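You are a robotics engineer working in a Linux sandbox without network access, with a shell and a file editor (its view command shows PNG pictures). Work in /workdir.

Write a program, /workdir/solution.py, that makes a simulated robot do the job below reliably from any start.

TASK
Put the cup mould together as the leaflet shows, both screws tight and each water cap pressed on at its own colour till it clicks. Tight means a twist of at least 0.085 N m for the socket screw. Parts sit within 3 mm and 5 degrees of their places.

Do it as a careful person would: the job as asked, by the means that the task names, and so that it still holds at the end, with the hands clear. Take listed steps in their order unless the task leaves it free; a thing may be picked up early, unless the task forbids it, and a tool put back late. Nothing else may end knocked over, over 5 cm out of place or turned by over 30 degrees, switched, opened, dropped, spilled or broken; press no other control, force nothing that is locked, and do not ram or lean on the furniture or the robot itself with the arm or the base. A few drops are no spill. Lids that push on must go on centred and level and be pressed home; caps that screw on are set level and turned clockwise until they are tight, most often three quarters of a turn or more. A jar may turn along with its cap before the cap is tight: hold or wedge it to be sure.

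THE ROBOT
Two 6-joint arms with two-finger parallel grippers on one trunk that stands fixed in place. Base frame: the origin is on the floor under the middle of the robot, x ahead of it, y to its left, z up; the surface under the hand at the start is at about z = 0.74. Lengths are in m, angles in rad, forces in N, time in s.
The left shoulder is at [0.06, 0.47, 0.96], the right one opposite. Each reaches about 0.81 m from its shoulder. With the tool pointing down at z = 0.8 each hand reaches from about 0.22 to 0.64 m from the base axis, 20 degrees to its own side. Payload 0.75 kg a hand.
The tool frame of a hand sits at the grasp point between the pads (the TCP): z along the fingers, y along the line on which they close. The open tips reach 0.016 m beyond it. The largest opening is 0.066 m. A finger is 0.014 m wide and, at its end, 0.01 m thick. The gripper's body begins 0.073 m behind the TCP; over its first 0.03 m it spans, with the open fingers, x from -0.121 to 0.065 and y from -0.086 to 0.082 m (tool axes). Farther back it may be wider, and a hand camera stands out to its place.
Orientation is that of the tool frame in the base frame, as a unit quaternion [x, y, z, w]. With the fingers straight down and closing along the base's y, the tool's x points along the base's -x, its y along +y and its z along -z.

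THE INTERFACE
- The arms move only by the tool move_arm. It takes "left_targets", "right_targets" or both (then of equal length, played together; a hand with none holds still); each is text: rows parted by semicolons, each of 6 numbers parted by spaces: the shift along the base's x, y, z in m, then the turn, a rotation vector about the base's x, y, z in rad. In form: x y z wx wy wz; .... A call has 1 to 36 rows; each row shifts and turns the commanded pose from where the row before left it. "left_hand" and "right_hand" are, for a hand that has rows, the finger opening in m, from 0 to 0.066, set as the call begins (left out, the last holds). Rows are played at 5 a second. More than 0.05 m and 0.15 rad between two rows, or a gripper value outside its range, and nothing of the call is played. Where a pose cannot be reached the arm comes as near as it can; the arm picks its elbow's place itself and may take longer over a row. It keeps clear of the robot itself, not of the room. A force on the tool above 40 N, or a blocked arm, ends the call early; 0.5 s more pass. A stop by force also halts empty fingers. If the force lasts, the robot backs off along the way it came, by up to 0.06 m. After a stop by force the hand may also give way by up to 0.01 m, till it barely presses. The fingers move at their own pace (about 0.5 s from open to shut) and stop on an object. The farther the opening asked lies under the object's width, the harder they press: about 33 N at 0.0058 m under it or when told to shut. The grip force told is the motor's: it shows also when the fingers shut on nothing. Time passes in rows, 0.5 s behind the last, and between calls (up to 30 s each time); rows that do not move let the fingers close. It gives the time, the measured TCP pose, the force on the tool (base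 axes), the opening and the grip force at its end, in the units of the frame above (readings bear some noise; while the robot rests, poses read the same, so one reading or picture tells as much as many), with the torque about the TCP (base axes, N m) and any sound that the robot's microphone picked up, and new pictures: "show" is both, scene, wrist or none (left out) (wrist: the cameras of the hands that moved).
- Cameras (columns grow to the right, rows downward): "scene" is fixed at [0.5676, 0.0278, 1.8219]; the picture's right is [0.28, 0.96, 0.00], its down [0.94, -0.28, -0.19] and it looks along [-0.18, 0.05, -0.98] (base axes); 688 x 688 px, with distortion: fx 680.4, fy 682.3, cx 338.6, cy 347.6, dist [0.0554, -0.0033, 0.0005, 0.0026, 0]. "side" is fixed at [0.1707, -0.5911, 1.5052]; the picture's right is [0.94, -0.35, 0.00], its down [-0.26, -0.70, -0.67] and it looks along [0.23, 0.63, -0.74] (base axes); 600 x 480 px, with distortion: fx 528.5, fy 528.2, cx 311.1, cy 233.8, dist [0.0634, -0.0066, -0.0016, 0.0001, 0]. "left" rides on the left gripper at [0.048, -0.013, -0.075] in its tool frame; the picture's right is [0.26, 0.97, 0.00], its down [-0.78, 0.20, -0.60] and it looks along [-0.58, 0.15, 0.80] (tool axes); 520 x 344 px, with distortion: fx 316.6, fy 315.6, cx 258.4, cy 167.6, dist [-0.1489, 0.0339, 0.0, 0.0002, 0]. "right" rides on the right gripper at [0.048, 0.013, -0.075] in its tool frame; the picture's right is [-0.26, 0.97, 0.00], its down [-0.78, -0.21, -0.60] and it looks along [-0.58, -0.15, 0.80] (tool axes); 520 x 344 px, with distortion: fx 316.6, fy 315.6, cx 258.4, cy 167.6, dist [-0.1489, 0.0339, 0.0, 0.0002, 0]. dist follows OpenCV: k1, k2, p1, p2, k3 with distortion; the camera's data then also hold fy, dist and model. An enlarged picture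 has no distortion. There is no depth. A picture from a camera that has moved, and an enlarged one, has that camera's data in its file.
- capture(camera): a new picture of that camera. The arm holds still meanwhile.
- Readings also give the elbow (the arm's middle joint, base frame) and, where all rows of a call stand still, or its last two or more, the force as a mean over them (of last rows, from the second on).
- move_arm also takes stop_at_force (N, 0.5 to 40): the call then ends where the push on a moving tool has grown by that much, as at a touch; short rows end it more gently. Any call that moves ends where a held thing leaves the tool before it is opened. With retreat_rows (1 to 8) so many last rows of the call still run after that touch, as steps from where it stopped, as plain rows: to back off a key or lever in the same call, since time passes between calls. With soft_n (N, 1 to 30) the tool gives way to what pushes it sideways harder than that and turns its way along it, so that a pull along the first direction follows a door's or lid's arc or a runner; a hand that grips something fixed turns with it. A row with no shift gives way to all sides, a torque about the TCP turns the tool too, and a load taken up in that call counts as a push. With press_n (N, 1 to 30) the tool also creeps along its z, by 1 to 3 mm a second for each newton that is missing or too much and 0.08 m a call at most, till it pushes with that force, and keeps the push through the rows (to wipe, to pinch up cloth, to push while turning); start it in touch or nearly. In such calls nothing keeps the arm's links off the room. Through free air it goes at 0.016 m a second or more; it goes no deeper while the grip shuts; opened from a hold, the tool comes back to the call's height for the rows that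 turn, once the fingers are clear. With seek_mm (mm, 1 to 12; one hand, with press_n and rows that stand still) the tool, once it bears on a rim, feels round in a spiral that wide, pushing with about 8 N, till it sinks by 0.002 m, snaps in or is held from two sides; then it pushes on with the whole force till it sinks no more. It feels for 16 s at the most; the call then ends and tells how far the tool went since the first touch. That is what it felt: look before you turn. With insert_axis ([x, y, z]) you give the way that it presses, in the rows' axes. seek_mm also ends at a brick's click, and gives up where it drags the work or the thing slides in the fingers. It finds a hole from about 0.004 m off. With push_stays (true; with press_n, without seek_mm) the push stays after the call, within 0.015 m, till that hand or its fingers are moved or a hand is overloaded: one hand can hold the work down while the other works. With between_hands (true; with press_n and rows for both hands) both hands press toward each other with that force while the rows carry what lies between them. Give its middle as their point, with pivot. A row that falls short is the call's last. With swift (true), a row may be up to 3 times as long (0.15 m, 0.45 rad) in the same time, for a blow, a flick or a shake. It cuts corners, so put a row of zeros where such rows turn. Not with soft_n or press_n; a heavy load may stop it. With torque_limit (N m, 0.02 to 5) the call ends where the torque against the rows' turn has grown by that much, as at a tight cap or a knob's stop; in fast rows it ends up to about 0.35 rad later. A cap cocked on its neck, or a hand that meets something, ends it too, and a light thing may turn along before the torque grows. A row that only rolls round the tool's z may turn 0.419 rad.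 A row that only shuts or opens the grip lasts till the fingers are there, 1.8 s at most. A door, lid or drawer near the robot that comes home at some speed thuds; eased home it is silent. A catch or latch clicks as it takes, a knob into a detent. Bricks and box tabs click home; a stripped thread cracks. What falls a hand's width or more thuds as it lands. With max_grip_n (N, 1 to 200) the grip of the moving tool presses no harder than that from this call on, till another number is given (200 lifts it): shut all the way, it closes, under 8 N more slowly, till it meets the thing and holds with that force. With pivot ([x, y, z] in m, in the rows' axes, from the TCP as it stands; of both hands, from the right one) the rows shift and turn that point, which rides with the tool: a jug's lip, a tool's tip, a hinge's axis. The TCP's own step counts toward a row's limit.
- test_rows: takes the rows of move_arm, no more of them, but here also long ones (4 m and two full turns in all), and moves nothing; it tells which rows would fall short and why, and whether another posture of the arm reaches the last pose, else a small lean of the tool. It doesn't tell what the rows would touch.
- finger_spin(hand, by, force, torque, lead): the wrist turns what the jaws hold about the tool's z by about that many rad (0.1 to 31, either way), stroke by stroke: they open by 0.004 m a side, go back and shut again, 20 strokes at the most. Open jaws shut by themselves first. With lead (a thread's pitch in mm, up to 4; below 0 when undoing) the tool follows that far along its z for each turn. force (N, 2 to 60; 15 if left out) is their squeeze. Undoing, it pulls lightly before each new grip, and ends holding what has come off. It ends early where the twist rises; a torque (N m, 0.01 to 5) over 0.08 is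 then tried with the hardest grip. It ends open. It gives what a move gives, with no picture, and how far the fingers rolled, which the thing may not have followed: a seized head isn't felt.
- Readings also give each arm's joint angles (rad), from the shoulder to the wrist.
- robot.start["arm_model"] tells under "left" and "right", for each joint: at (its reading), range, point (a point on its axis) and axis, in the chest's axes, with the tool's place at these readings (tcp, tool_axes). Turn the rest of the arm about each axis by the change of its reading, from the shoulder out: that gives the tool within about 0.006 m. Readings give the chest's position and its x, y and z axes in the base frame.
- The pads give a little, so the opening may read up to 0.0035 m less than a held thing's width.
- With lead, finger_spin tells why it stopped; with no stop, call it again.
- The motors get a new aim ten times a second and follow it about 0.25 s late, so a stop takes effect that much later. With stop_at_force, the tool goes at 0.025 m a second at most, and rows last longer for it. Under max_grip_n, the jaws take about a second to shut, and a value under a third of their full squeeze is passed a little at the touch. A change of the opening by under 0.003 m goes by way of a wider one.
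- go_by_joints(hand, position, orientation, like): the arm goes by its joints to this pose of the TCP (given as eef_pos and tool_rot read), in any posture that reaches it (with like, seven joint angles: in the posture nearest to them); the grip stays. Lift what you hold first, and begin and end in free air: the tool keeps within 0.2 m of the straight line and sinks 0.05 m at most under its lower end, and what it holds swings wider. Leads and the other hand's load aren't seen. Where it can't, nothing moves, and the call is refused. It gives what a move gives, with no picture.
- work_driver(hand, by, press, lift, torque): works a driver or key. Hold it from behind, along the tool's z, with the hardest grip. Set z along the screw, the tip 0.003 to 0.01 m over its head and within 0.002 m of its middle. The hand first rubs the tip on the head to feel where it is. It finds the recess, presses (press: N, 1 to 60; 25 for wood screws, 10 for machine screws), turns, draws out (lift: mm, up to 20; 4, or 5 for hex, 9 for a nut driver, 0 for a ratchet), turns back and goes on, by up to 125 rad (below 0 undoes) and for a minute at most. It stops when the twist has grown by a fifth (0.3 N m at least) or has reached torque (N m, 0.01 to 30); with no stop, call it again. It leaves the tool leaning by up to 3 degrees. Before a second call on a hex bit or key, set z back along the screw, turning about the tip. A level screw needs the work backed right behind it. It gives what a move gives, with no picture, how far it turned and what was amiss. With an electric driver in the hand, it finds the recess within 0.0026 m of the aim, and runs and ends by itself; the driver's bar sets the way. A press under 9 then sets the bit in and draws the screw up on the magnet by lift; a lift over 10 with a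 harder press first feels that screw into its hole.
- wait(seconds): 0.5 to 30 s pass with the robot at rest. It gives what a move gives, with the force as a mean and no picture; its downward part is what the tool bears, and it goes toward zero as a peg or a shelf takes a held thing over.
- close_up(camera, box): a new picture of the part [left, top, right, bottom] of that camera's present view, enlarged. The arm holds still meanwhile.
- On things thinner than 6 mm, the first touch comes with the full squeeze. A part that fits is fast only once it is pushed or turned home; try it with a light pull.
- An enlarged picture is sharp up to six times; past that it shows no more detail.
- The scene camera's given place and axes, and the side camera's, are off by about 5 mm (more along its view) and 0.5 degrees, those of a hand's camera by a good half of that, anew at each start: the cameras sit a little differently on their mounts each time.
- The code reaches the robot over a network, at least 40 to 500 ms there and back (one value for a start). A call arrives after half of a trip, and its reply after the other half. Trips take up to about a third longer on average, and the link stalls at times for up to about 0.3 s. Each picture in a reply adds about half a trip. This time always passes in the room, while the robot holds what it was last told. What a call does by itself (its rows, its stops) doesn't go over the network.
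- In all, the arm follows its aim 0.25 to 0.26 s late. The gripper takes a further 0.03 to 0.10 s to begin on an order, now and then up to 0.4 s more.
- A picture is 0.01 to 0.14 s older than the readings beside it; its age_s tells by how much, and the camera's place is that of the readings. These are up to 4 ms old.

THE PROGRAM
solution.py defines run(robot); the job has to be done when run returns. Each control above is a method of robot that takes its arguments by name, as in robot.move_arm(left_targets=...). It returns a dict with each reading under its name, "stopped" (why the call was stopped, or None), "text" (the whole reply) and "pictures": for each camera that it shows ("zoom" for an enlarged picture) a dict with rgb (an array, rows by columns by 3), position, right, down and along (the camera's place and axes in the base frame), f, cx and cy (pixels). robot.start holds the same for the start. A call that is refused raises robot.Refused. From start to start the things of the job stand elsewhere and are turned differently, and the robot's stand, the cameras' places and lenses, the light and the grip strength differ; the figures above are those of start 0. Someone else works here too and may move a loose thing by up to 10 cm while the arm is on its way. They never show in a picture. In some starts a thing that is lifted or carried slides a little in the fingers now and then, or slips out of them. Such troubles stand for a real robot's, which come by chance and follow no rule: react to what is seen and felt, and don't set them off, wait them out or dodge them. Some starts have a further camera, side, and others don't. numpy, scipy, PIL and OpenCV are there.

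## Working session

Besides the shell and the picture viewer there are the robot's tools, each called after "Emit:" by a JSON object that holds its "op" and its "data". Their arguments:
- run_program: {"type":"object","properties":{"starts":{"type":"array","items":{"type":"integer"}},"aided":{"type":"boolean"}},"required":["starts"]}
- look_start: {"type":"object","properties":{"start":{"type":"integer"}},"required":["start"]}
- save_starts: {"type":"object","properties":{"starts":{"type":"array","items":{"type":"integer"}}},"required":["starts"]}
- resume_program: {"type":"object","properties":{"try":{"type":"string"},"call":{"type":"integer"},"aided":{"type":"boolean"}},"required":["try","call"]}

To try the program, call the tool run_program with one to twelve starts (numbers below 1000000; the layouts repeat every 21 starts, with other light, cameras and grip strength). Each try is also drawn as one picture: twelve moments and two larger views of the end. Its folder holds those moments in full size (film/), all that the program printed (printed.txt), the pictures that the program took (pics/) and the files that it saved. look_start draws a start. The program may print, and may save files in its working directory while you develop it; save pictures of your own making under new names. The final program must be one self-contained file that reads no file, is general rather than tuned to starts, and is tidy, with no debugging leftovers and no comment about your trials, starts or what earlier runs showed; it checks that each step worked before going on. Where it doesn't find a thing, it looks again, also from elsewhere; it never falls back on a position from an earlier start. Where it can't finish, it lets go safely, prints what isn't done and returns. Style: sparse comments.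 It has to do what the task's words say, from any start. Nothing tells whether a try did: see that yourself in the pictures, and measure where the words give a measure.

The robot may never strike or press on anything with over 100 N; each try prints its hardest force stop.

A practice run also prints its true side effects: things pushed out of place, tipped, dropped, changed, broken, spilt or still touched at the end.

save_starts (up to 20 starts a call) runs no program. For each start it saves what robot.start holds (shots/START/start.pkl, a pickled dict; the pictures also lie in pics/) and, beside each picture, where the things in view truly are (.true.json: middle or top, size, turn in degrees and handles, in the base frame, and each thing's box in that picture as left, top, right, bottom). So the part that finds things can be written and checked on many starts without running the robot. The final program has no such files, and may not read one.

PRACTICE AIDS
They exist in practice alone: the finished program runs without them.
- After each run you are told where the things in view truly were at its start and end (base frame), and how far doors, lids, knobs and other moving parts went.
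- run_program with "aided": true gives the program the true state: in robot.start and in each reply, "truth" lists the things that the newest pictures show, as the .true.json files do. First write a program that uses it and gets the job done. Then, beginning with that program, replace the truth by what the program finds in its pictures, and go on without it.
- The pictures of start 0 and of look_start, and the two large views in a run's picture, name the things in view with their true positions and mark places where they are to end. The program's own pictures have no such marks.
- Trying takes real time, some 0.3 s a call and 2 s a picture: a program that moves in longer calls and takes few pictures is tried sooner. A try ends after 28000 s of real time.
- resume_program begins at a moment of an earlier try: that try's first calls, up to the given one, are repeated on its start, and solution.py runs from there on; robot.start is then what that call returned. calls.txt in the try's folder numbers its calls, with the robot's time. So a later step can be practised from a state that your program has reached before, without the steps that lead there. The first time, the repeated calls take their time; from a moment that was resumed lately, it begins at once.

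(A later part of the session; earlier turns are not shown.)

```bash
cd /workdir && cat src/job.py
```

```text
COARSE = np.array([0.002, 0.002, 0.001, 0.03, 0.03, 0.03])
SNUG = np.array([0.001, 0.001, 0.0008, 0.02, 0.02, 0.03])
FINE = np.array([0.0005, 0.0005, 0.0015, 0.012, 0.012, 0.05])
PARKING = (0.92, 1.5, -1.4)
THREAD_TURNS, PITCH = 4, 0.001


class Job:
    def __init__(self, robot):
        self.robot = robot
        self.world = World(robot)
        self.arms = [Arm(robot, side) for side in ("left", "right")]
        self.out = list(self.arms)
        self.planner = self.wanted = None
        self.tight = []

    def clearance(self, arm, poses):
        P = hand_points(arm.side, OPEN, 20)
        if arm.load:
            P = np.vstack([P, apply(arm.grip, arm.load.solids[0].skin[::4])])
        return gap(apply_each(np.array(poses), P), self.world.bodies(arm.load)).min()

    def route(self, arm, T):
        """A way up to travelling height and across to T that is within reach and clear of things."""
        up = arm.way_up(arm.tool())
        a, b = arm.polar(up[-1]), arm.polar(T)
        choices = [[]] + [[np.r_[c[0], r, c[2:]] for c in (a, b)] for r in (0.5, 0.43, 0.36)]
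        choices += [[np.r_[c[0], 0.4, c[2:4], 0] for c in (a, b)]]
        least = min(0.012, self.clearance(arm, [up[-1], T]) - 0.002)
        for via in choices:
            across = np.array(arm.sweep(a, *via, b))
            if arm.reaches(across[:-1]).all() and self.clearance(arm, across) > least:
                return up[1:] + list(across[:-1]) + [T]
        raise Trouble(f"no way for the {arm.side} arm")

    def travel(self, arm, way, opening=None):
        """Goes to the upper end of the way, and down it."""
        for other in self.out[:]:
            if other is not arm:
                self.park(other)
        self.out = [arm]
        arm.go(self.route(arm, way[-1]) + way[-2::-1], opening)

    def park(self, arm, bearing=PARKING[0]):
        arm.go(self.route(arm, arm.folded(bearing)))
        self.out = [a for a in self.out if a is not arm] + [arm] * (bearing < 0)

    def clear_view(self):
        """Parks each arm where it hides least of the table from the scene camera."""
        eye = np.array(self.robot.start["pictures"]["scene"]["position"])
        for arm in sorted(self.arms, key=lambda a: a not in self.out):
            bearing = min(PARKING, key=lambda b: arm.shadow(arm.folded(b), eye) + 0.02 * PARKING.index(b))
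            if arm in self.out or bearing != PARKING[0]:
                self.park(arm, bearing)

    def lookout(self, arm, point, turn, lean):
        """A pose at travelling height from which the hand's camera looks at the point, or as near as it gets."""
        bearing = np.arctan2(*(point - SHOULDER[arm.side])[1::-1])
        R = tool_rot(bearing + turn, lean)
        eye, along = R @ arm.mount[:3, 3], R @ rot((0, 0.1, 0)) @ arm.mount[:3, 2]
        return arm.ascent(pose(R, point - eye - along * (point[2] - TRAVEL - eye[2]) / along[2]), 0)[0]

    def calibrate(self, arm):
        world, views = self.world, []
        centre = world.one("base").middle
        own = min((t.middle for t in world.things if t.loose), key=lambda p: abs(p[1] - 0.8 * SHOULDER[arm.side][1]))
        for point, turn, lean in ((own, 0, 0), (centre, 0, 0.05), (centre, 0.7, 0.15), (centre, -0.7, 0.15), (centre, 0, 0.4)):
            T = self.lookout(arm, point, turn, lean)
            if arm.reaches(T):
                self.travel(arm, [T], OPEN)
                views.append(arm.view())
        arm.calibrate_mount(views)
        bodies = world.bodies(world.one("leaflet"))
        shares = [arm.locate(view, bodies, doubt=0.0003) for view in views[1:] + views[:1]]
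        if sum(share > 0.55 for share in shares) < 2:
            raise Trouble(f"the {arm.side} hand's camera does not find the mould")
        for view in views:
            view.T = arm.tool(view.q) @ arm.mount
            world.look_with_hand(view, arm.own_fingers(view.q))

    def look_round(self, point, turn=0.0):
        """Looks at what stands round the point with a hand's camera."""
        options = []
        for arm, lean in product(self.arms, (0.3, 0.5, 0.7, 0.9)):
            T = self.lookout(arm, point, turn, lean)
            if arm.reaches(T) and self.clearance(arm, [T]) > 0.02:
                x, y, z = apply(inv(T @ arm.mount), point)
                options.append((np.hypot(x / z, y / z + 0.1) + 0.2 * lean + 0.2 * (arm not in self.out), arm, T))
        if options:
            _, arm, T = min(options, key=first)
            self.travel(arm, [T], OPEN)
            view = arm.view()
            arm.locate(view, self.world.bodies(self.world.one("leaflet")), doubt=0.001)
            self.world.look_with_hand(view, arm.own_fingers())

    def search(self, last=None):
        """Looks for the missing parts: where one was last, then from the scene camera, then all over the table."""
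        if last is not None:
            for turn in (0, 0.8, -0.8):
                if self.world.missing():
                    self.look_round(np.r_[last[:2], TABLE], turn)
            if self.world.missing():
                self.clear_view()
                self.world.look_again("scene")
        for k, y in enumerate(np.arange(-0.45, 0.5, 0.18)):
            for x in (0.33, 0.5, 0.65)[::(-1) ** k]:
                if self.world.missing():
                    self.look_round(np.array([x, y, TABLE]))

    def look_at(self, arm, thing, reach=9):
        """Sets a standing part's place right from the hand's picture."""
        world, view = self.world, arm.view()
        others = world.bodies(thing, world.one("leaflet"))
        arm.locate(view, [*others, thing.body], doubt=0.001)
        others.append(arm.own_fingers())
        T = slide(view, thing.solids, thing.T, others, reach)
        score = match(view, thing.solids, T, others)[0]
        log("   seen", thing.kind, round(score, 2), ((T - thing.T)[:3, 3] * 1e3).round(1))  #D
        if score < 0.36:
            raise Trouble(f"the {thing.kind} is not where it was")
        thing.T = T

    def take(self, thing, plan):
        arm, kind, hold, stance = plan.arm, thing.kind, plan.hold, plan.take
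        turn = stance.yaw - yaw_of(thing.T)

        def part():
            return upright(yaw_of(thing.T) + turn, thing.T[:3, 3])

        self.travel(arm, arm.way_up(backed(part() @ hold.tool, LOOK_BACK), 0, stance.back - LOOK_BACK), stance.opening)
        arm.opening, arm.retreat = stance.opening, (0, stance.back - LOOK_BACK)
        self.look_at(arm, thing)
        arm.line(backed(part() @ hold.tool, 0.02), 0.012)
        arm.retreat = (0, stance.back - 0.02)
        self.look_at(arm, thing, 6)
        tool = part() @ hold.tool
        arm.retreat = (0, stance.back)
        arm.line(backed(tool, 0.003), 0.005)
        n = arm.settle(tool, apply(tool, PINCH), COARSE if hold.width > 0.015 and stance.cost < 5 else SNUG)
        log("   at grasp", n, (small_motion(arm.tool() @ inv(tool), apply(tool, PINCH)) * 1e3).round(1))  #D
        arm.set_fingers(0)
        log("   gripped", arm.width, arm.read("gripper_force"), (small_motion(arm.tool() @ inv(tool), apply(tool, PINCH)) * 1e3).round(1))  #D
        if not -0.0045 < arm.width - hold.width < 0.002:
            raise Trouble(f"the fingers missed the {kind}")
        grip = pose(inv(hold.tool)[:3, :3], (inv(arm.tool()) @ part())[:3, 3] * (1, 0, 1))
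        arm.load, arm.hold, arm.grip, arm.retreat, arm.shown = thing, hold, grip, stance.way, 1.0
        arm.first_grip = grip  #D
        self.withdraw(arm)
        log("   lifted", arm.width, arm.read("contact_force"))  #D
        arm.check_grip(arm.view())

    def withdraw(self, arm):
        """Leaves by the way that was planned, gently at first."""
        way = arm.way_up(arm.tool(), *arm.retreat)
        if len(way) > 1:
            gentle = [T for A, B in zip(way, way[1:3]) for T in straight(A, B, 0.005)]
            arm.go(gentle + way[3:], free=False)
        arm.retreat = (0, 0)

    def top(self):
        """The plate that lies uppermost, or the base."""
        return max((t for t in self.world.things if t.kind == "base" or t.placed and t.kind in PLATES), key=lambda t: t.T[2, 3])

    def sight(self, arm, but=None):
        """Takes a picture at the mould, and from it the places of the hand, its load and the top plate."""
        view, things = arm.view(), self.world.things
        if arm.load:
            arm.check_grip(view)
        fixed = [t for t in things if t is not but and (t.placed or t.kind in ("base", "rack"))]
        arm.locate(view, [t.body for t in fixed], [t.body for t in things if t.loose and t not in fixed])
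        top = self.top()
        if top.loose and top is not but:
            others = [*self.world.bodies(top), arm.own_fingers()]
            D, seen, _ = align(view, [top.body], others, top.T[:3, 3], [4e-4, 4e-4, 1e-6, 1e-6, 1e-6, 0.002], (3, 2, 2))
            if seen > 0.6:
                top.T = D @ top.T
            log("   top", round(seen, 2), ((top.T - self.world.one("base").T)[:2, 3] * 1e3).round(2))  #D
        return view

    def off(self, arm, goal):  #D
        x = small_motion(inv(goal) @ arm.held(), np.zeros(3))  #D
        return np.r_[x[:3] * 1e3, np.degrees(x[3:])].round(2)  #D

    def let_go(self, arm, stance, T):
        arm.load.T, arm.load, arm.retreat = T, None, (0, stance.back)
        arm.relax()
        arm.set_fingers(stance.opening)
        arm.line(backed(arm.tool(), 0.04), 0.008, free=False)
        arm.retreat = (0, stance.back - 0.04)

    def stand(self, arm, stance, spot):
        """Sets the part down on the table."""
        thing, T = arm.load, upright(stance.yaw, spot[:3, 3])

        def look():
            view = arm.view()
            arm.check_grip(view)
            arm.locate(view, self.world.bodies(thing, self.world.one("leaflet")), [thing.body], doubt=0.001)

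        self.travel(arm, arm.way_up(raised(T, 0.016) @ inv(arm.grip)))
        look()
        for _ in range(4):
            arm.settle(raised(T, 0.004) @ inv(arm.grip), T[:3, 3], np.array([0.003, 0.003, 0.0015, 0.012, 0.012, 0.05]))
            T[:2, 3] = arm.held()[:2, 3]
            for _ in range(4):
                if arm.held()[2, 3] > TABLE + 0.0004:
                    arm.line(raised(arm.tool(), TABLE - 0.0003 - arm.held()[2, 3]), 0.002, free=False)
                    log("   lowered", self.off(arm, T), arm.read("contact_force"))  #D
            look()
            log("   standing", self.off(arm, T))  #D
            if arm.held()[2, 3] < TABLE + 0.002 and arm.held()[2, 2] > np.cos(0.04):
                break
        self.let_go(arm, stance, upright(yaw_of(arm.held()), [*arm.held()[:2, 3], TABLE]))
        self.look_at(arm, thing)
        self.withdraw(arm)

    def fit(self, arm, stance, goal):
        """Puts the part into the mould: it is rubbed round the rim till it sinks, and then pressed home."""
        thing, base = arm.load, self.world.one("base")
        step, plate, cap = STEPS[STAGE[thing.kind]], thing.kind in PLATES, "cap" in thing.kind
        rim = (step.rim - step.foot) * MM
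        host = base if plate or cap else self.top()
        half_turns = round((yaw_of(host.T) - yaw_of(base.T)) / np.pi)
        level = upright(yaw_of(base.T) + np.pi * half_turns, [*base.T[:2, 3], host.T[2, 3]])
        seat = inv(level) @ upright(stance.yaw, goal[:3, 3])
        slack = FINE * (1, 1, 1, 1, 1, 0.12) * 1.5 if plate else FINE
        clicks = arm.clicks

        def at(height):
            return raised(host.T @ seat, height) @ inv(arm.grip)

        def off():
            return (arm.held() - host.T @ seat)[:3, 3]

        def height():
            return off()[2] + 0.05 * plate * abs(arm.held()[2, 0])

        def press_home():
            for push in (6, 10, 14, 18, 22, 26) if cap else (6, 9, 12, 15):
                before = np.inf
                while 0.001 < off()[2] < before - 0.003:
                    before = off()[2]
                    arm.line(at(max(before - 0.011, 0)), 0.003, free=False)
                    log("   down", self.off(arm, host.T @ seat), arm.read("contact_force"))  #D
                arm.rub(arm.held()[:3, 3], push, 0.00012 * min(push - 6, 6))
                log("   pressed", push, self.off(arm, host.T @ seat), arm.read("contact_force"))  #D
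                self.sight(arm)
                log("   sits", self.off(arm, host.T @ seat))  #D
                if arm.clicks > clicks if cap else height() < 0.0015 + 0.0001 * (push - 6):
                    return True
            return cap and height() < 0.002

        self.travel(arm, arm.way_up(at(max(stance.way[0], rim + 0.014))))
        self.sight(arm)
        arm.retreat, anew = (stance.way[0], 0), True
        for attempt in range(12):
            if anew:
                arm.line(at(rim + 0.006), 0.005, free=attempt == 0)
                self.sight(arm)
                log("   hover", self.off(arm, host.T @ seat))  #D
                arm.settle(at(rim + 0.004), goal[:3, 3] + rim * UP, slack, 2)
                log("   ready", self.off(arm, host.T @ seat))  #D
                arm.line(at(rim - 0.0005), 0.002, free=False)
                log("   touch", self.off(arm, host.T @ seat), arm.read("contact_force"))  #D
            arm.rub(arm.held()[:3, 3], 6 + attempt % 3, 0.001 + 0.0004 * min(attempt, 6), -off() * (1, 1, 0))
            log("   rubbed", self.off(arm, host.T @ seat), arm.read("contact_force"))  #D
            self.sight(arm)
            log("   now at", self.off(arm, host.T @ seat))  #D
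            entered = height() < rim - 0.004 and np.hypot(*off()[:2]) < 0.007
            if entered and press_home():
                break
            anew = entered or attempt % 3 == 2 or arm.held()[2, 2] < np.cos(0.035)
        else:
            raise Trouble(f"the {thing.kind} does not go in")
        log("NOTE slow fit", thing.kind, attempt) if attempt > 2 else 0  #D
        self.let_go(arm, stance, host.T @ seat)
        thing.placed = True
        self.measure(arm, thing)
        self.withdraw(arm)

    def measure(self, arm, thing):
        """How far a part in the mould stands over its place."""
        view = self.sight(arm, thing)
        others = [*self.world.bodies(thing), arm.own_fingers()]
        D, share, C = align(view, [thing.body], others, thing.T[:3, 3], [0.0005, 0.0005, 0.004, 0.01, 0.01, 0.005], (12, 8, 6, 4, 3, 2, 2))
        log("   placed", thing.kind, round(share, 2), (small_motion(D, thing.T[:3, 3]) * 1e3).round(1))  #D
        if share < 0.3:
            thing.placed = False
            raise Trouble(f"the {thing.kind} is not in its place")
        return small_motion(D, thing.T[:3, 3])[2]

    def tighten(self, screw):
        """Turns the screw in by strokes of the whole hand about its axis."""
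        arm, hold, yaws = self.planner.strokes(screw)
        log("tighten", arm.side, np.degrees(hold.lean), np.degrees(yaws[[0, -1]]), hold.tool[:3, 3])  #D
        plate = self.top()
        seat, opening = (inv(plate.T) @ screw.T)[:, 3], hold.openings[0]

        def at(yaw, height=0.0):
            screw.T[:2, 3] = (plate.T @ seat)[:2]
            return upright(yaw, [*screw.T[:2, 3], TABLE + SCREW_HOME + height]) @ hold.tool

        def stroke(yaws, push, **limit):
            """One stroke, with the fingertips resting on the plate. Gives whether it ended by the limit, or None."""
            self.sight(arm, screw)
            arm.line(at(yaws[0], 0.005), 0.005)
            arm.line(at(yaws[0], -0.0005), 0.002, free=False)
            arm.rub(screw.middle, 3, 0)
            log("   rests", (small_motion(arm.tool() @ inv(at(yaws[0])), screw.middle) * 1e3).round(1), arm.read("contact_force"))  #D
            arm.set_fingers(0)
            log("   shut", arm.width, arm.read("gripper_force"), arm.read("wrist_torque"), (small_motion(arm.tool() @ inv(at(yaws[0])), screw.middle) * 1e3).round(1))  #D
            result = None
            if 0.0065 < arm.width < 0.0108:
                height = (arm.tool() - at(yaws[0]))[2, 3]
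                try:
                    arm.go([at(yaw, height) for yaw in yaws[1:]], free=False, push=push, **limit)
                    result = False
                except Stop as stop:
                    result = True if "torque" in str(stop) or "twist" in str(stop) else None
            turned = wrap(yaw_of(arm.tool() @ inv(at(yaws[0]))) + 2.5) - 2.5
            log("   turned", limit, push, result, np.degrees(turned).round(), arm.width, arm.read("contact_force"), arm.read("wrist_torque"), (small_motion(arm.tool() @ inv(at(yaws[0] + turned)), screw.middle) * 1e3).round(1))  #D
            arm.set_fingers(opening)
            arm.line(raised(arm.tool(), 0.014), 0.007, free=False)
            arm.go([at(yaw, 0.014) for yaw in np.linspace(yaws[0] + turned, yaws[0], 2 + int(abs(turned) / 0.14))])
            return result

        self.travel(arm, arm.way_up(at(yaws[0], 0.02)), opening)
        arm.opening, arm.retreat = opening, (0.02, 0)
        turned = 0.0
        for _ in range(50):
            if turned > 2 * np.pi * THREAD_TURNS * 1.02:
                break
            screw.T[2, 3] = TABLE + SCREW_HOME + PITCH * max(THREAD_TURNS - turned / 2 / np.pi, 0)
            if stroke(yaws, 2) is not None:
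                turned += yaws[0] - yaws[-1]
        middle = max(len(yaws) // 2 - 3, 0)
        results = []
        for push, limit in product((0, 3), (0.06, 0.085, 0.11, 0.135, 0.16)):
            results.append(stroke(yaws[middle:middle + 7], push, torque_limit=limit))
        log("NOTE screw", arm.read("gripper_force"), np.degrees(hold.lean).round(), results)  #D
        self.measure(arm, screw)
        self.tight.append(screw)
        self.withdraw(arm)

    def free_hands(self):
        """Takes the hands away from the work, setting down what they still hold."""
        for arm in self.out[:]:
            if arm.load and arm.width < arm.hold.width - 0.0055:
                arm.load.T, arm.load = arm.held(), None
            if not arm.load:
                arm.relax(max(arm.opening, arm.width))
            self.withdraw(arm)
            if arm.load:
                self.stand(arm, *self.planner.refuge(arm))
                self.wanted = None

    def recover(self):
        self.free_hands()
        if self.wanted and not self.wanted.placed:
            self.world.things.remove(self.wanted)
            self.search(self.wanted.middle)
        self.wanted = None

    def carry_out(self, move):
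        log(move.thing.kind, move.plan.arm.side, np.degrees(move.plan.hold.lean).round(), [np.round(np.hstack(s), 3) for s in move.plan[3:]], move.thing.T[:3, 3], move.goal[:3, 3], move.final)  #D
        self.wanted = move.thing
        self.take(move.thing, move.plan)
        (self.fit if move.final else self.stand)(move.plan.arm, move.plan.put, move.goal)
        self.wanted = None

    def slack_screws(self):
        return [t for t in self.world.things if t.kind == "screw" and t.placed and t not in self.tight]

    def assemble(self):
        for stage, step in enumerate(STEPS):
            troubles = []
            while self.planner.goals(step.kind) or self.slack_screws():
                try:
                    if troubles and troubles[-1]:
                        troubles[-1] = None
                        self.recover()
                    if self.planner.goals(step.kind):
                        self.carry_out(self.planner.next_move(stage))
                    else:
                        self.tighten(self.slack_screws()[0])
                except Trouble as trouble:
                    log("TROUBLE", trouble)  #D
                    troubles.append(trouble)
                    if len(troubles) > 5:
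                        raise

    def prepare(self):
        self.clear_view()
        self.world.find_parts(*self.world.find_fixtures("scene"))
        log("missing", self.world.missing())  #D
        for arm in self.arms:
            self.calibrate(arm)
        self.search()
        self.planner = Planner(self.world, self.arms)

    def work(self):
        try:
            self.prepare()
            self.assemble()
        except Trouble as trouble:
            log("NOTE gave up:", trouble)
            self.free_hands()
        for arm in self.out[:]:
            self.park(arm)
```

```bash
cd /workdir && cat src/arm.py
```

```text
OPEN = 0.066
PINCH = np.array([0.0041, 0, 0.0125])
TRAVEL = TABLE + 0.185
REACH = 0.596
LOWEST = np.array([-3.0, -1.6, 0.48, -3.0, 0.22, -3.0])
HIGHEST = np.array([3.0, 1.21, 3.0, 3.0, 2.15, 3.0])
BAND = np.array([1.8, 12.5, 6.5, 2.2, 2.8, 3.0]) * 1e-3
GIVE = np.array([0, 2.1, 1.9, 14, 7.7, 0]) * 1e-3
JERK = np.array([0.7, 2.0, 1.3, 0.8, 1.0, 0.8]) * 1e-3
TICK = 1.534e-3
LOCAL = np.array([0.0005] * 3 + [0.0012] * 3)
ERRORS = np.r_[0.02, 0.012, 0.012, 0.06, 0.04, 0.04, [0.007] * 3, [0.002] * 3, LOCAL]


class Trouble(Exception):
    """A step did not work."""


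class Stop(Trouble):
    """The robot ended a move early."""


def lever(r):
    """Carries a small motion, shift and turn, over to a point r away."""
    return np.block([[np.eye(3), np.cross(np.eye(3), r).T], [np.zeros((3, 3)), np.eye(3)]])


def small_motion(D, point):
    return np.r_[apply(D, point) - point, rotvec(D[:3, :3])]


def raised(T, height):
    return pose(p=height * UP) @ T


def backed(T, distance):
    return T @ pose(p=-distance * UP)


def spaced(length):
    return np.linspace(0, length, 1 + int(np.ceil(length / 0.015)))


def straight(A, B, step):
    x = small_motion(B @ inv(A), A[:3, 3])
    n = 1 + int(max(np.linalg.norm(x[:3]) / step, np.linalg.norm(x[3:]) / 0.11))
    return [motion(x * k / n, A[:3, 3]) @ A for k in range(1, n + 1)]


class Arm:
    """One arm. It learns its joints' friction from the readings, and where the hand truly is from pictures."""

    def __init__(self, robot, side):
        self.robot, self.side, self.reading = robot, side, robot.start
        self.load = self.hold = self.grip = self.shown = None
        self.push, self.opening, self.retreat, self.clicks = 0.0, OPEN, (0, 0), 0
        self.aim = fk(side, self.q + 0.7 * self.sag(self.q))
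        self.band = BAND.copy()
        self.friction_cov = np.array([np.diag([0.004, b / 5]) ** 2 for b in BAND])
        self.errors, self.cov = np.zeros(18), np.diag(ERRORS ** 2)
        told = pose(Rotation.from_quat(self.read("tool_rot")).as_matrix(), self.read("eef_pos"))
        self.mount = inv(told) @ View(robot.start["pictures"][side]).T

    def read(self, name):
        return self.reading[f"{self.side}_{name}"]

    @property
    def q(self):
        return np.delete(self.read("joint angles"), 2) * JOINT_SIGN[self.side]

    @property
    def width(self):
        return self.read("gripper_width")

    def sag(self, q):
        """How far each joint's aim must lead to bear the weight of the arm and its load, and to push down."""
        T, points, axes = chain(self.side, q)
        load = (MASS.get(self.load.kind, 0) if self.load else 0) - self.push / 9.81
        masses = ((0.8, points[1:3].mean(0), 1), (0.7, points[2:4].mean(0), 2), (1.2, apply(T, -0.12 * UP), 5),
                  (load, apply(T, PINCH), 5))
        return GIVE * sum(9.81 * m * (np.cross(at - points, UP) * axes).sum(1) * (np.arange(6) <= last)
                          for m, at, last in masses)

    def tool(self, q=None):
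        e = self.errors
        T = motion(e[6:12], SHOULDER[self.side]) @ fk(self.side, (self.q if q is None else q) + e[:6])
        return motion(e[12:], T[:3, 3]) @ T

    def held(self):
        return self.tool() @ self.grip

    def nominal(self, T):
        T = T.copy()
        T[..., :3, 3] -= self.errors[12:15]
        T[..., :3, :3] = rot(-self.errors[15:]) @ T[..., :3, :3]
        return inv(motion(self.errors[6:12], SHOULDER[self.side])) @ T

    def joints(self, T):
        return ik(self.side, self.nominal(T)) - self.errors[:6]

    def reaches(self, T):
        q = self.joints(T)
        return ((q > LOWEST) & (q < HIGHEST)).all(-1) & (q[..., 2] + self.errors[2] > LOWEST[2])

    def slopes(self, q, point):
        """How the hand moves at the point with each of the hidden errors."""
        to_point = lever(point - fk(self.side, q)[:3, 3])
        return np.hstack([to_point @ jacobian(self.side, q), lever(point - SHOULDER[self.side]), to_point])

    def learn(self, q, point, x, C):
        """Takes in that the hand was seen x, with covariance C, away from where it was thought to be."""
        H = self.slopes(q, point)
        gain = self.cov @ H.T @ np.linalg.inv(H @ self.cov @ H.T + C)
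        self.errors = self.errors + gain @ x
        self.cov = self.cov - gain @ H @ self.cov

    def forget(self, before, after):
        keep = np.r_[np.ones(12), np.full(6, np.exp(-np.linalg.norm(after - before) / 0.5))]
        self.errors, self.cov = self.errors * keep, self.cov * np.outer(keep, keep)
        J = jacobian(self.side, after) * (after != before) * 0.3 * TICK
        self.cov[12:, 12:] += np.diag((1 - keep[12:] ** 2) * LOCAL ** 2) + J @ J.T

    def call(self, control, **arguments):
        before = self.q
        self.reading = control(**arguments)
        self.clicks += any("heard" in line and "click" in line for line in self.reading["text"].splitlines())
        self.forget(before, self.q)

    def lose_aim(self):
        """A stop sets the aim to the measured pose, from which the arm sinks as far as friction lets it."""
        self.push = 0.0
        sag = self.sag(self.q)
        self.aim = fk(self.side, self.q + sag - np.clip(sag, -self.band, self.band))
        self.friction_cov[:, 0, 0] = (2 * BAND + 0.005) ** 2

    def play(self, aims, opening=None, **options):
        rows = []
        for T in aims:
            x = small_motion(T @ inv(self.aim), self.aim[:3, 3])
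            n = 1 + int(max(np.linalg.norm(x[:3]) / 0.049, np.linalg.norm(x[3:]) / 0.148))
            rows += [" ".join(f"{v:.7f}" for v in x / n)] * n
            self.aim = T
        if opening is not None:
            options[f"{self.side}_hand"] = float(np.clip(opening, 0, OPEN))
        for i in range(0, len(rows), 36):
            self.call(self.robot.move_arm, **{f"{self.side}_targets": ";".join(rows[i:i + 36])}, **options)
            if self.reading["stopped"]:
                self.lose_aim()
                raise Stop(f"the {self.side} arm was stopped: {self.reading['stopped']}")

    def follow(self, path, opening=None, free=True, push=0.0, **options):
        """Goes through these joint angles, each joint's aim leading by what its friction takes."""
        start = last = self.q
        command, way, aims = ik(self.side, self.aim) - self.sag(start), np.zeros(6), []
        self.push = push
        for q in path:
            moves = np.abs(q - last) > 0.3 * TICK
            way = np.where(moves, np.sign(q - last), way)
            last = np.where(moves, q, last)
            command = np.where(moves, q + way * self.band, command)
            aims.append(fk(self.side, command + self.sag(last)))
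        self.play(aims + aims[-1:], opening, **options)
        LOG.append((self.side, free, start, last, way, command, self.q, self.band.copy(), len(path)))  #D
        if free and not push:
            self.learn_friction(command - self.q - way * self.band, way, np.linalg.norm(last - start))

    def learn_friction(self, misses, way, distance):
        command = ik(self.side, self.aim)
        for j, P in enumerate(self.friction_cov):
            P += np.diag([0.003, 0.05 * BAND[j]]) ** 2 * (0.01 + min(distance, 1.5))
            if way[j]:
                h = np.array([1, way[j]])
                gain = P @ h / (h @ P @ h + JERK[j] ** 2)
                command[j] -= gain[0] * misses[j]
                self.band[j] = np.clip(self.band[j] + gain[1] * misses[j], 0.5 * BAND[j], 1.7 * BAND[j])
                P -= np.outer(gain, h @ P)
        self.aim = fk(self.side, command)

    def go(self, poses, opening=None, free=True, **options):
        self.follow([self.joints(T) for T in poses], opening, free, **options)

    def line(self, T, step=0.02, opening=None, free=True, **options):
        self.go(straight(self.tool(), T, step), opening, free, **options)

    def rub(self, point, push, radius, shift=np.zeros(3)):
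        """Pushes down while the point slides by shift and circles. Shoulder and elbow keep their aims."""
        joints = [0, 3, 4, 5]
        J = self.slopes(self.q, point)[:, joints] * np.array([1, 1, 0.3, 0.05, 0.05, 0.08])[:, None]
        steps = np.zeros((6, 3))
        steps[joints] = np.linalg.pinv(J)[:, :3]
        sizes = np.r_[0, 0, 0.5, [1] * 9, 0.5, 0] if radius else np.zeros(3)
        places = [shift * min(1, k / 3) + radius * size * rz(k * np.pi / 4)[:, 0] for k, size in enumerate(sizes)]
        self.follow([self.q + steps @ p for p in places], push=push)

    def relax(self, opening=None):
        self.push = 0.0
        self.play([fk(self.side, self.q + self.sag(self.q))] * 2, opening)

    def set_fingers(self, opening, **options):
        self.play([self.aim] * 2, opening, **options)

    def settle(self, T, point, slack, tries=4):
        """Brings the hand to T, within slack at the point, by as few joints as will do: each adds its own scatter."""
        for attempt in range(tries + 1):
            error = small_motion(T @ inv(self.tool()), point) / slack
            if np.linalg.norm(error) < 1 or attempt == tries:
                return attempt
            J = self.slopes(self.q, point)[:, :6] / slack[:, None]
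            options = []
            for joints in (list(c) for n in range(1, 7) for c in combinations(range(6), n)):
                step = np.zeros(6)
                step[joints] = np.linalg.lstsq(J[:, joints], error, rcond=None)[0]
                options.append((((error - J @ step) ** 2).sum() + ((J * JERK)[:, joints] ** 2).sum(), step))
            self.follow([self.q + min(options, key=first)[1]])

    def polar(self, T):
        """The wrist's bearing and distance from the shoulder, the tool's height, its heading off that bearing, its lean."""
        x, y, _ = wrist(self.side, T)
        bearing, heading = np.arctan2(y, x), np.arctan2(-T[0, 1], T[1, 1])
        lean = np.arctan2(T[:3, 2] @ rz(heading)[:, 0], -T[2, 2])
        return np.array([bearing, np.hypot(x, y), T[2, 3], wrap(heading - bearing), lean])

    def from_polar(self, c):
        R = tool_rot(c[0] + c[3], c[4])
        return pose(R, [*(SHOULDER[self.side] + c[1] * rz(c[0])[:, 0] + HAND * R[:, 2])[:2], c[2]])

    def ascent(self, T, height):
        """Poses from T straight up by height, drawn in where that is out of reach."""
        poses = np.array([raised(T, z) for z in spaced(max(height, 0))])
        W = wrist(self.side, self.nominal(poses))
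        out, most = np.hypot(W[:, 0], W[:, 1]), np.clip(np.linalg.norm(W[0]), REACH, REACH + 0.002)
        poses[:, :2, 3] -= W[:, :2] * np.maximum(1 - np.sqrt(most ** 2 - W[:, 2] ** 2) / out, 0)[:, None]
        return list(poses)

    def way_up(self, T, lift=0.0, back=0.0):
        """Poses from T up by lift, back along the fingers, and on up to travelling height."""
        way = self.ascent(T, lift)
        way += [backed(way[-1], d) for d in spaced(back)[1:]]
        return way + self.ascent(way[-1], TRAVEL - way[-1][2, 3])[1:]

    def sweep(self, *stations):
        poses = []
        for a, b in zip(stations, stations[1:]):
            d = np.abs(b - a)
            n = 1 + int(max(np.hypot(0.7 * d[0], np.hypot(d[1], d[2])) / 0.04, (d[0] + d[3] + d[4]) / 0.13))
            poses += [self.from_polar(a + (b - a) * k / n) for k in range(1, n + 1)]
        return poses

    def folded(self, bearing):
        """A resting pose near the shoulder; the bearing counts outward."""
        bearing *= np.sign(SHOULDER[self.side][1])
        return pose(tool_rot(bearing), SHOULDER[self.side] + rz(bearing) @ (0.26, 0, 0.02))

    def shadow(self, T, eye):
        """The share of the table that the arm, with its hand at T, hides from the eye."""
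        joints = chain(self.side, ik(self.side, T))[1]
        P = np.vstack([np.linspace(a, b, 8) for a, b in zip(joints[1:4], [*joints[2:4], T[:3, 3]])])
        rays = grid((X, 0.24, 0.02), (Y, 0.5, 0.02)) + (0.48, 0, TABLE) - eye
        misses = np.linalg.norm(np.cross(rays[:, None], P - eye), axis=2).min(1) / np.linalg.norm(rays, axis=1)
        return np.mean(misses < 0.07)

    def view(self):
        view = View(self.robot.capture(camera=self.side)["pictures"][self.side])
        view.q = self.q
        view.T = self.tool() @ self.mount
        snapshot(self)  #D
        return view

    def own_fingers(self, q=None):
        return fingers(self.width, 1.0), self.tool(q)

    def calibrate_mount(self, views):
        """Finds where the camera truly sits on the hand from the open fingers in its pictures."""
        shape, here = fingers(self.width), np.eye(4)
        shifts, found = grid(*[(e, 0.011, 0.001) for e in np.eye(3)]), []
        for view in views:
            view.T = self.mount
        E = outline(views[0], shape, here)
        start = shifts[sum(shift_scores(view, E, here, shifts, 3) for view in views).argmax()]
        for view in views:
            D = align(view, [(shape, here)], [], self.mount[:3, 3], [0.003] * 3 + [0.005] * 3, start=np.r_[start, 0, 0, 0])[0]
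            found.append(small_motion(D, self.mount[:3, 3]))
        self.mount = inv(motion(np.median(found, 0), self.mount[:3, 3])) @ self.mount

    def check_grip(self, view):
        """Measures how the part sits in the fingers; if it shows worse than before, it may have slid."""
        thing, tool = self.load, self.tool()
        if self.width < self.hold.width - 0.0055:
            raise Trouble(f"the {thing.kind} has slipped from the fingers")
        held, pinch, across = tool @ self.grip, apply(tool, PINCH), tool[:3, 1]
        up = held[:3, 2]
        ahead = np.cross(across, up)
        shifts = [0.0008 * ahead, 0.0001 * across, 0.0006 * up]
        turns = [0.002 * ahead, 0.015 * across, (0.003 if thing.kind in PLATES else 1e-6) * up]
        spread = np.array([np.r_[s, 0, 0, 0] for s in shifts] + [np.r_[0, 0, 0, t] for t in turns]).T

        def fit(reaches, rise=0.0, tilt=0.0):
            T = motion(np.r_[rise * up, tilt * across], pinch) @ held
            D, share, _ = align(view, [(thing.solids, T)], [self.own_fingers()], pinch, spread, reaches, spacing=2.0)
            return share, D @ T

        share, T = fit((3, 2, 2))
        if share < min(self.shown - 0.06, 0.8) or share < 0.55:
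            starts = [(rise, 0) for rise in np.arange(0.006, -0.02, -0.003)] + [(0, tilt) for tilt in (-0.14, -0.07, 0.07, 0.14)]
            other = max((fit((8, 6, 4, 3, 2, 2), *start) for start in starts), key=first)
            log("   wide", round(share, 2), round(other[0], 2), (small_motion(other[1] @ inv(held), pinch) * 1e3).round(1))  #D
            if other[0] > share + 0.06:
                share, T = other
        thing.T, self.grip, self.shown = T, inv(tool) @ T, share
        x = small_motion(inv(self.first_grip) @ self.grip, np.zeros(3))  #D
        log("   in hand", round(share, 2), (x[:3] * 1e3).round(2), np.degrees(x[3:]).round(2))  #D

    def locate(self, view, bodies, hiding=(), doubt=0.0):
        """Finds the hand from where known things show in its picture; doubt is how well they are known."""
        view.T = self.tool(view.q) @ self.mount
        eye, hiding = view.T[:3, 3], [self.own_fingers(view.q), *hiding]
        E = scene_outline(view, bodies, hiding, 7)
        if len(E) < 40:
            return 0.0
        H = self.slopes(view.q, eye)
        prior = 4 * H @ self.cov @ H.T + np.diag([(doubt + 0.0004) ** 2] * 3 + [0.001 ** 2] * 3)
        shift, turn = (np.sqrt(np.trace(prior[k, k]) / 3) for k in (slice(3), slice(3, 6)))
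        reach = min(0.04, 1.5 * (shift + 0.2 * turn))
        start, reaches = np.zeros(6), (8, 6, 4, 3, 2, 2)
        if reach > 0.005:
            right, down, along = view.T[:3, :3].T
            shifts = grid((right, reach, 0.003), (down, reach, 0.003), (along, reach / 2, 0.007))
            fits = []
            for spin in grid((along, min(0.11, 1.5 * turn), 0.035)):
                scores = shift_scores(view, E, motion(np.r_[0, 0, 0, spin], eye), shifts, 6)
                fits.append((scores.max(), np.r_[shifts[scores.argmax()], spin]))
            start, reaches = max(fits, key=first)[1], (14, 12, 10, *reaches)
            prior += np.diag([0.003 ** 2] * 3 + [0.015 ** 2] * 3)
        D, share, C = align(view, bodies, hiding, eye, np.linalg.cholesky(prior), reaches, start)
        x = small_motion(inv(D), eye)
        log("   locate", len(E), round(share, 2), (small_motion(inv(D), self.tool(view.q)[:3, 3]) * 1e3).round(1), round(reach * 1e3, 1))  #D
        if share > 0.55:
            self.learn(view.q, eye, x, C + np.diag([doubt ** 2 + 1e-9] * 3 + [(2 * doubt) ** 2 + 1e-8] * 3))
            view.T = self.tool(view.q) @ self.mount
        return share
```

Emit:
{"op": "run_program", "data": {"starts": [6,2,1,0,8,12,3,4]}}

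```text
start 6: the simulator could not run this start; take another

start 2: the simulator could not run this start; take another

start 1: the simulator could not run this start; take another

start 0: the simulator could not run this start; take another

start 8: the simulator could not run this start; take another

start 12: the simulator could not run this start; take another

start 3: the simulator could not run this start; take another

start 4: the simulator could not run this start; take another
```

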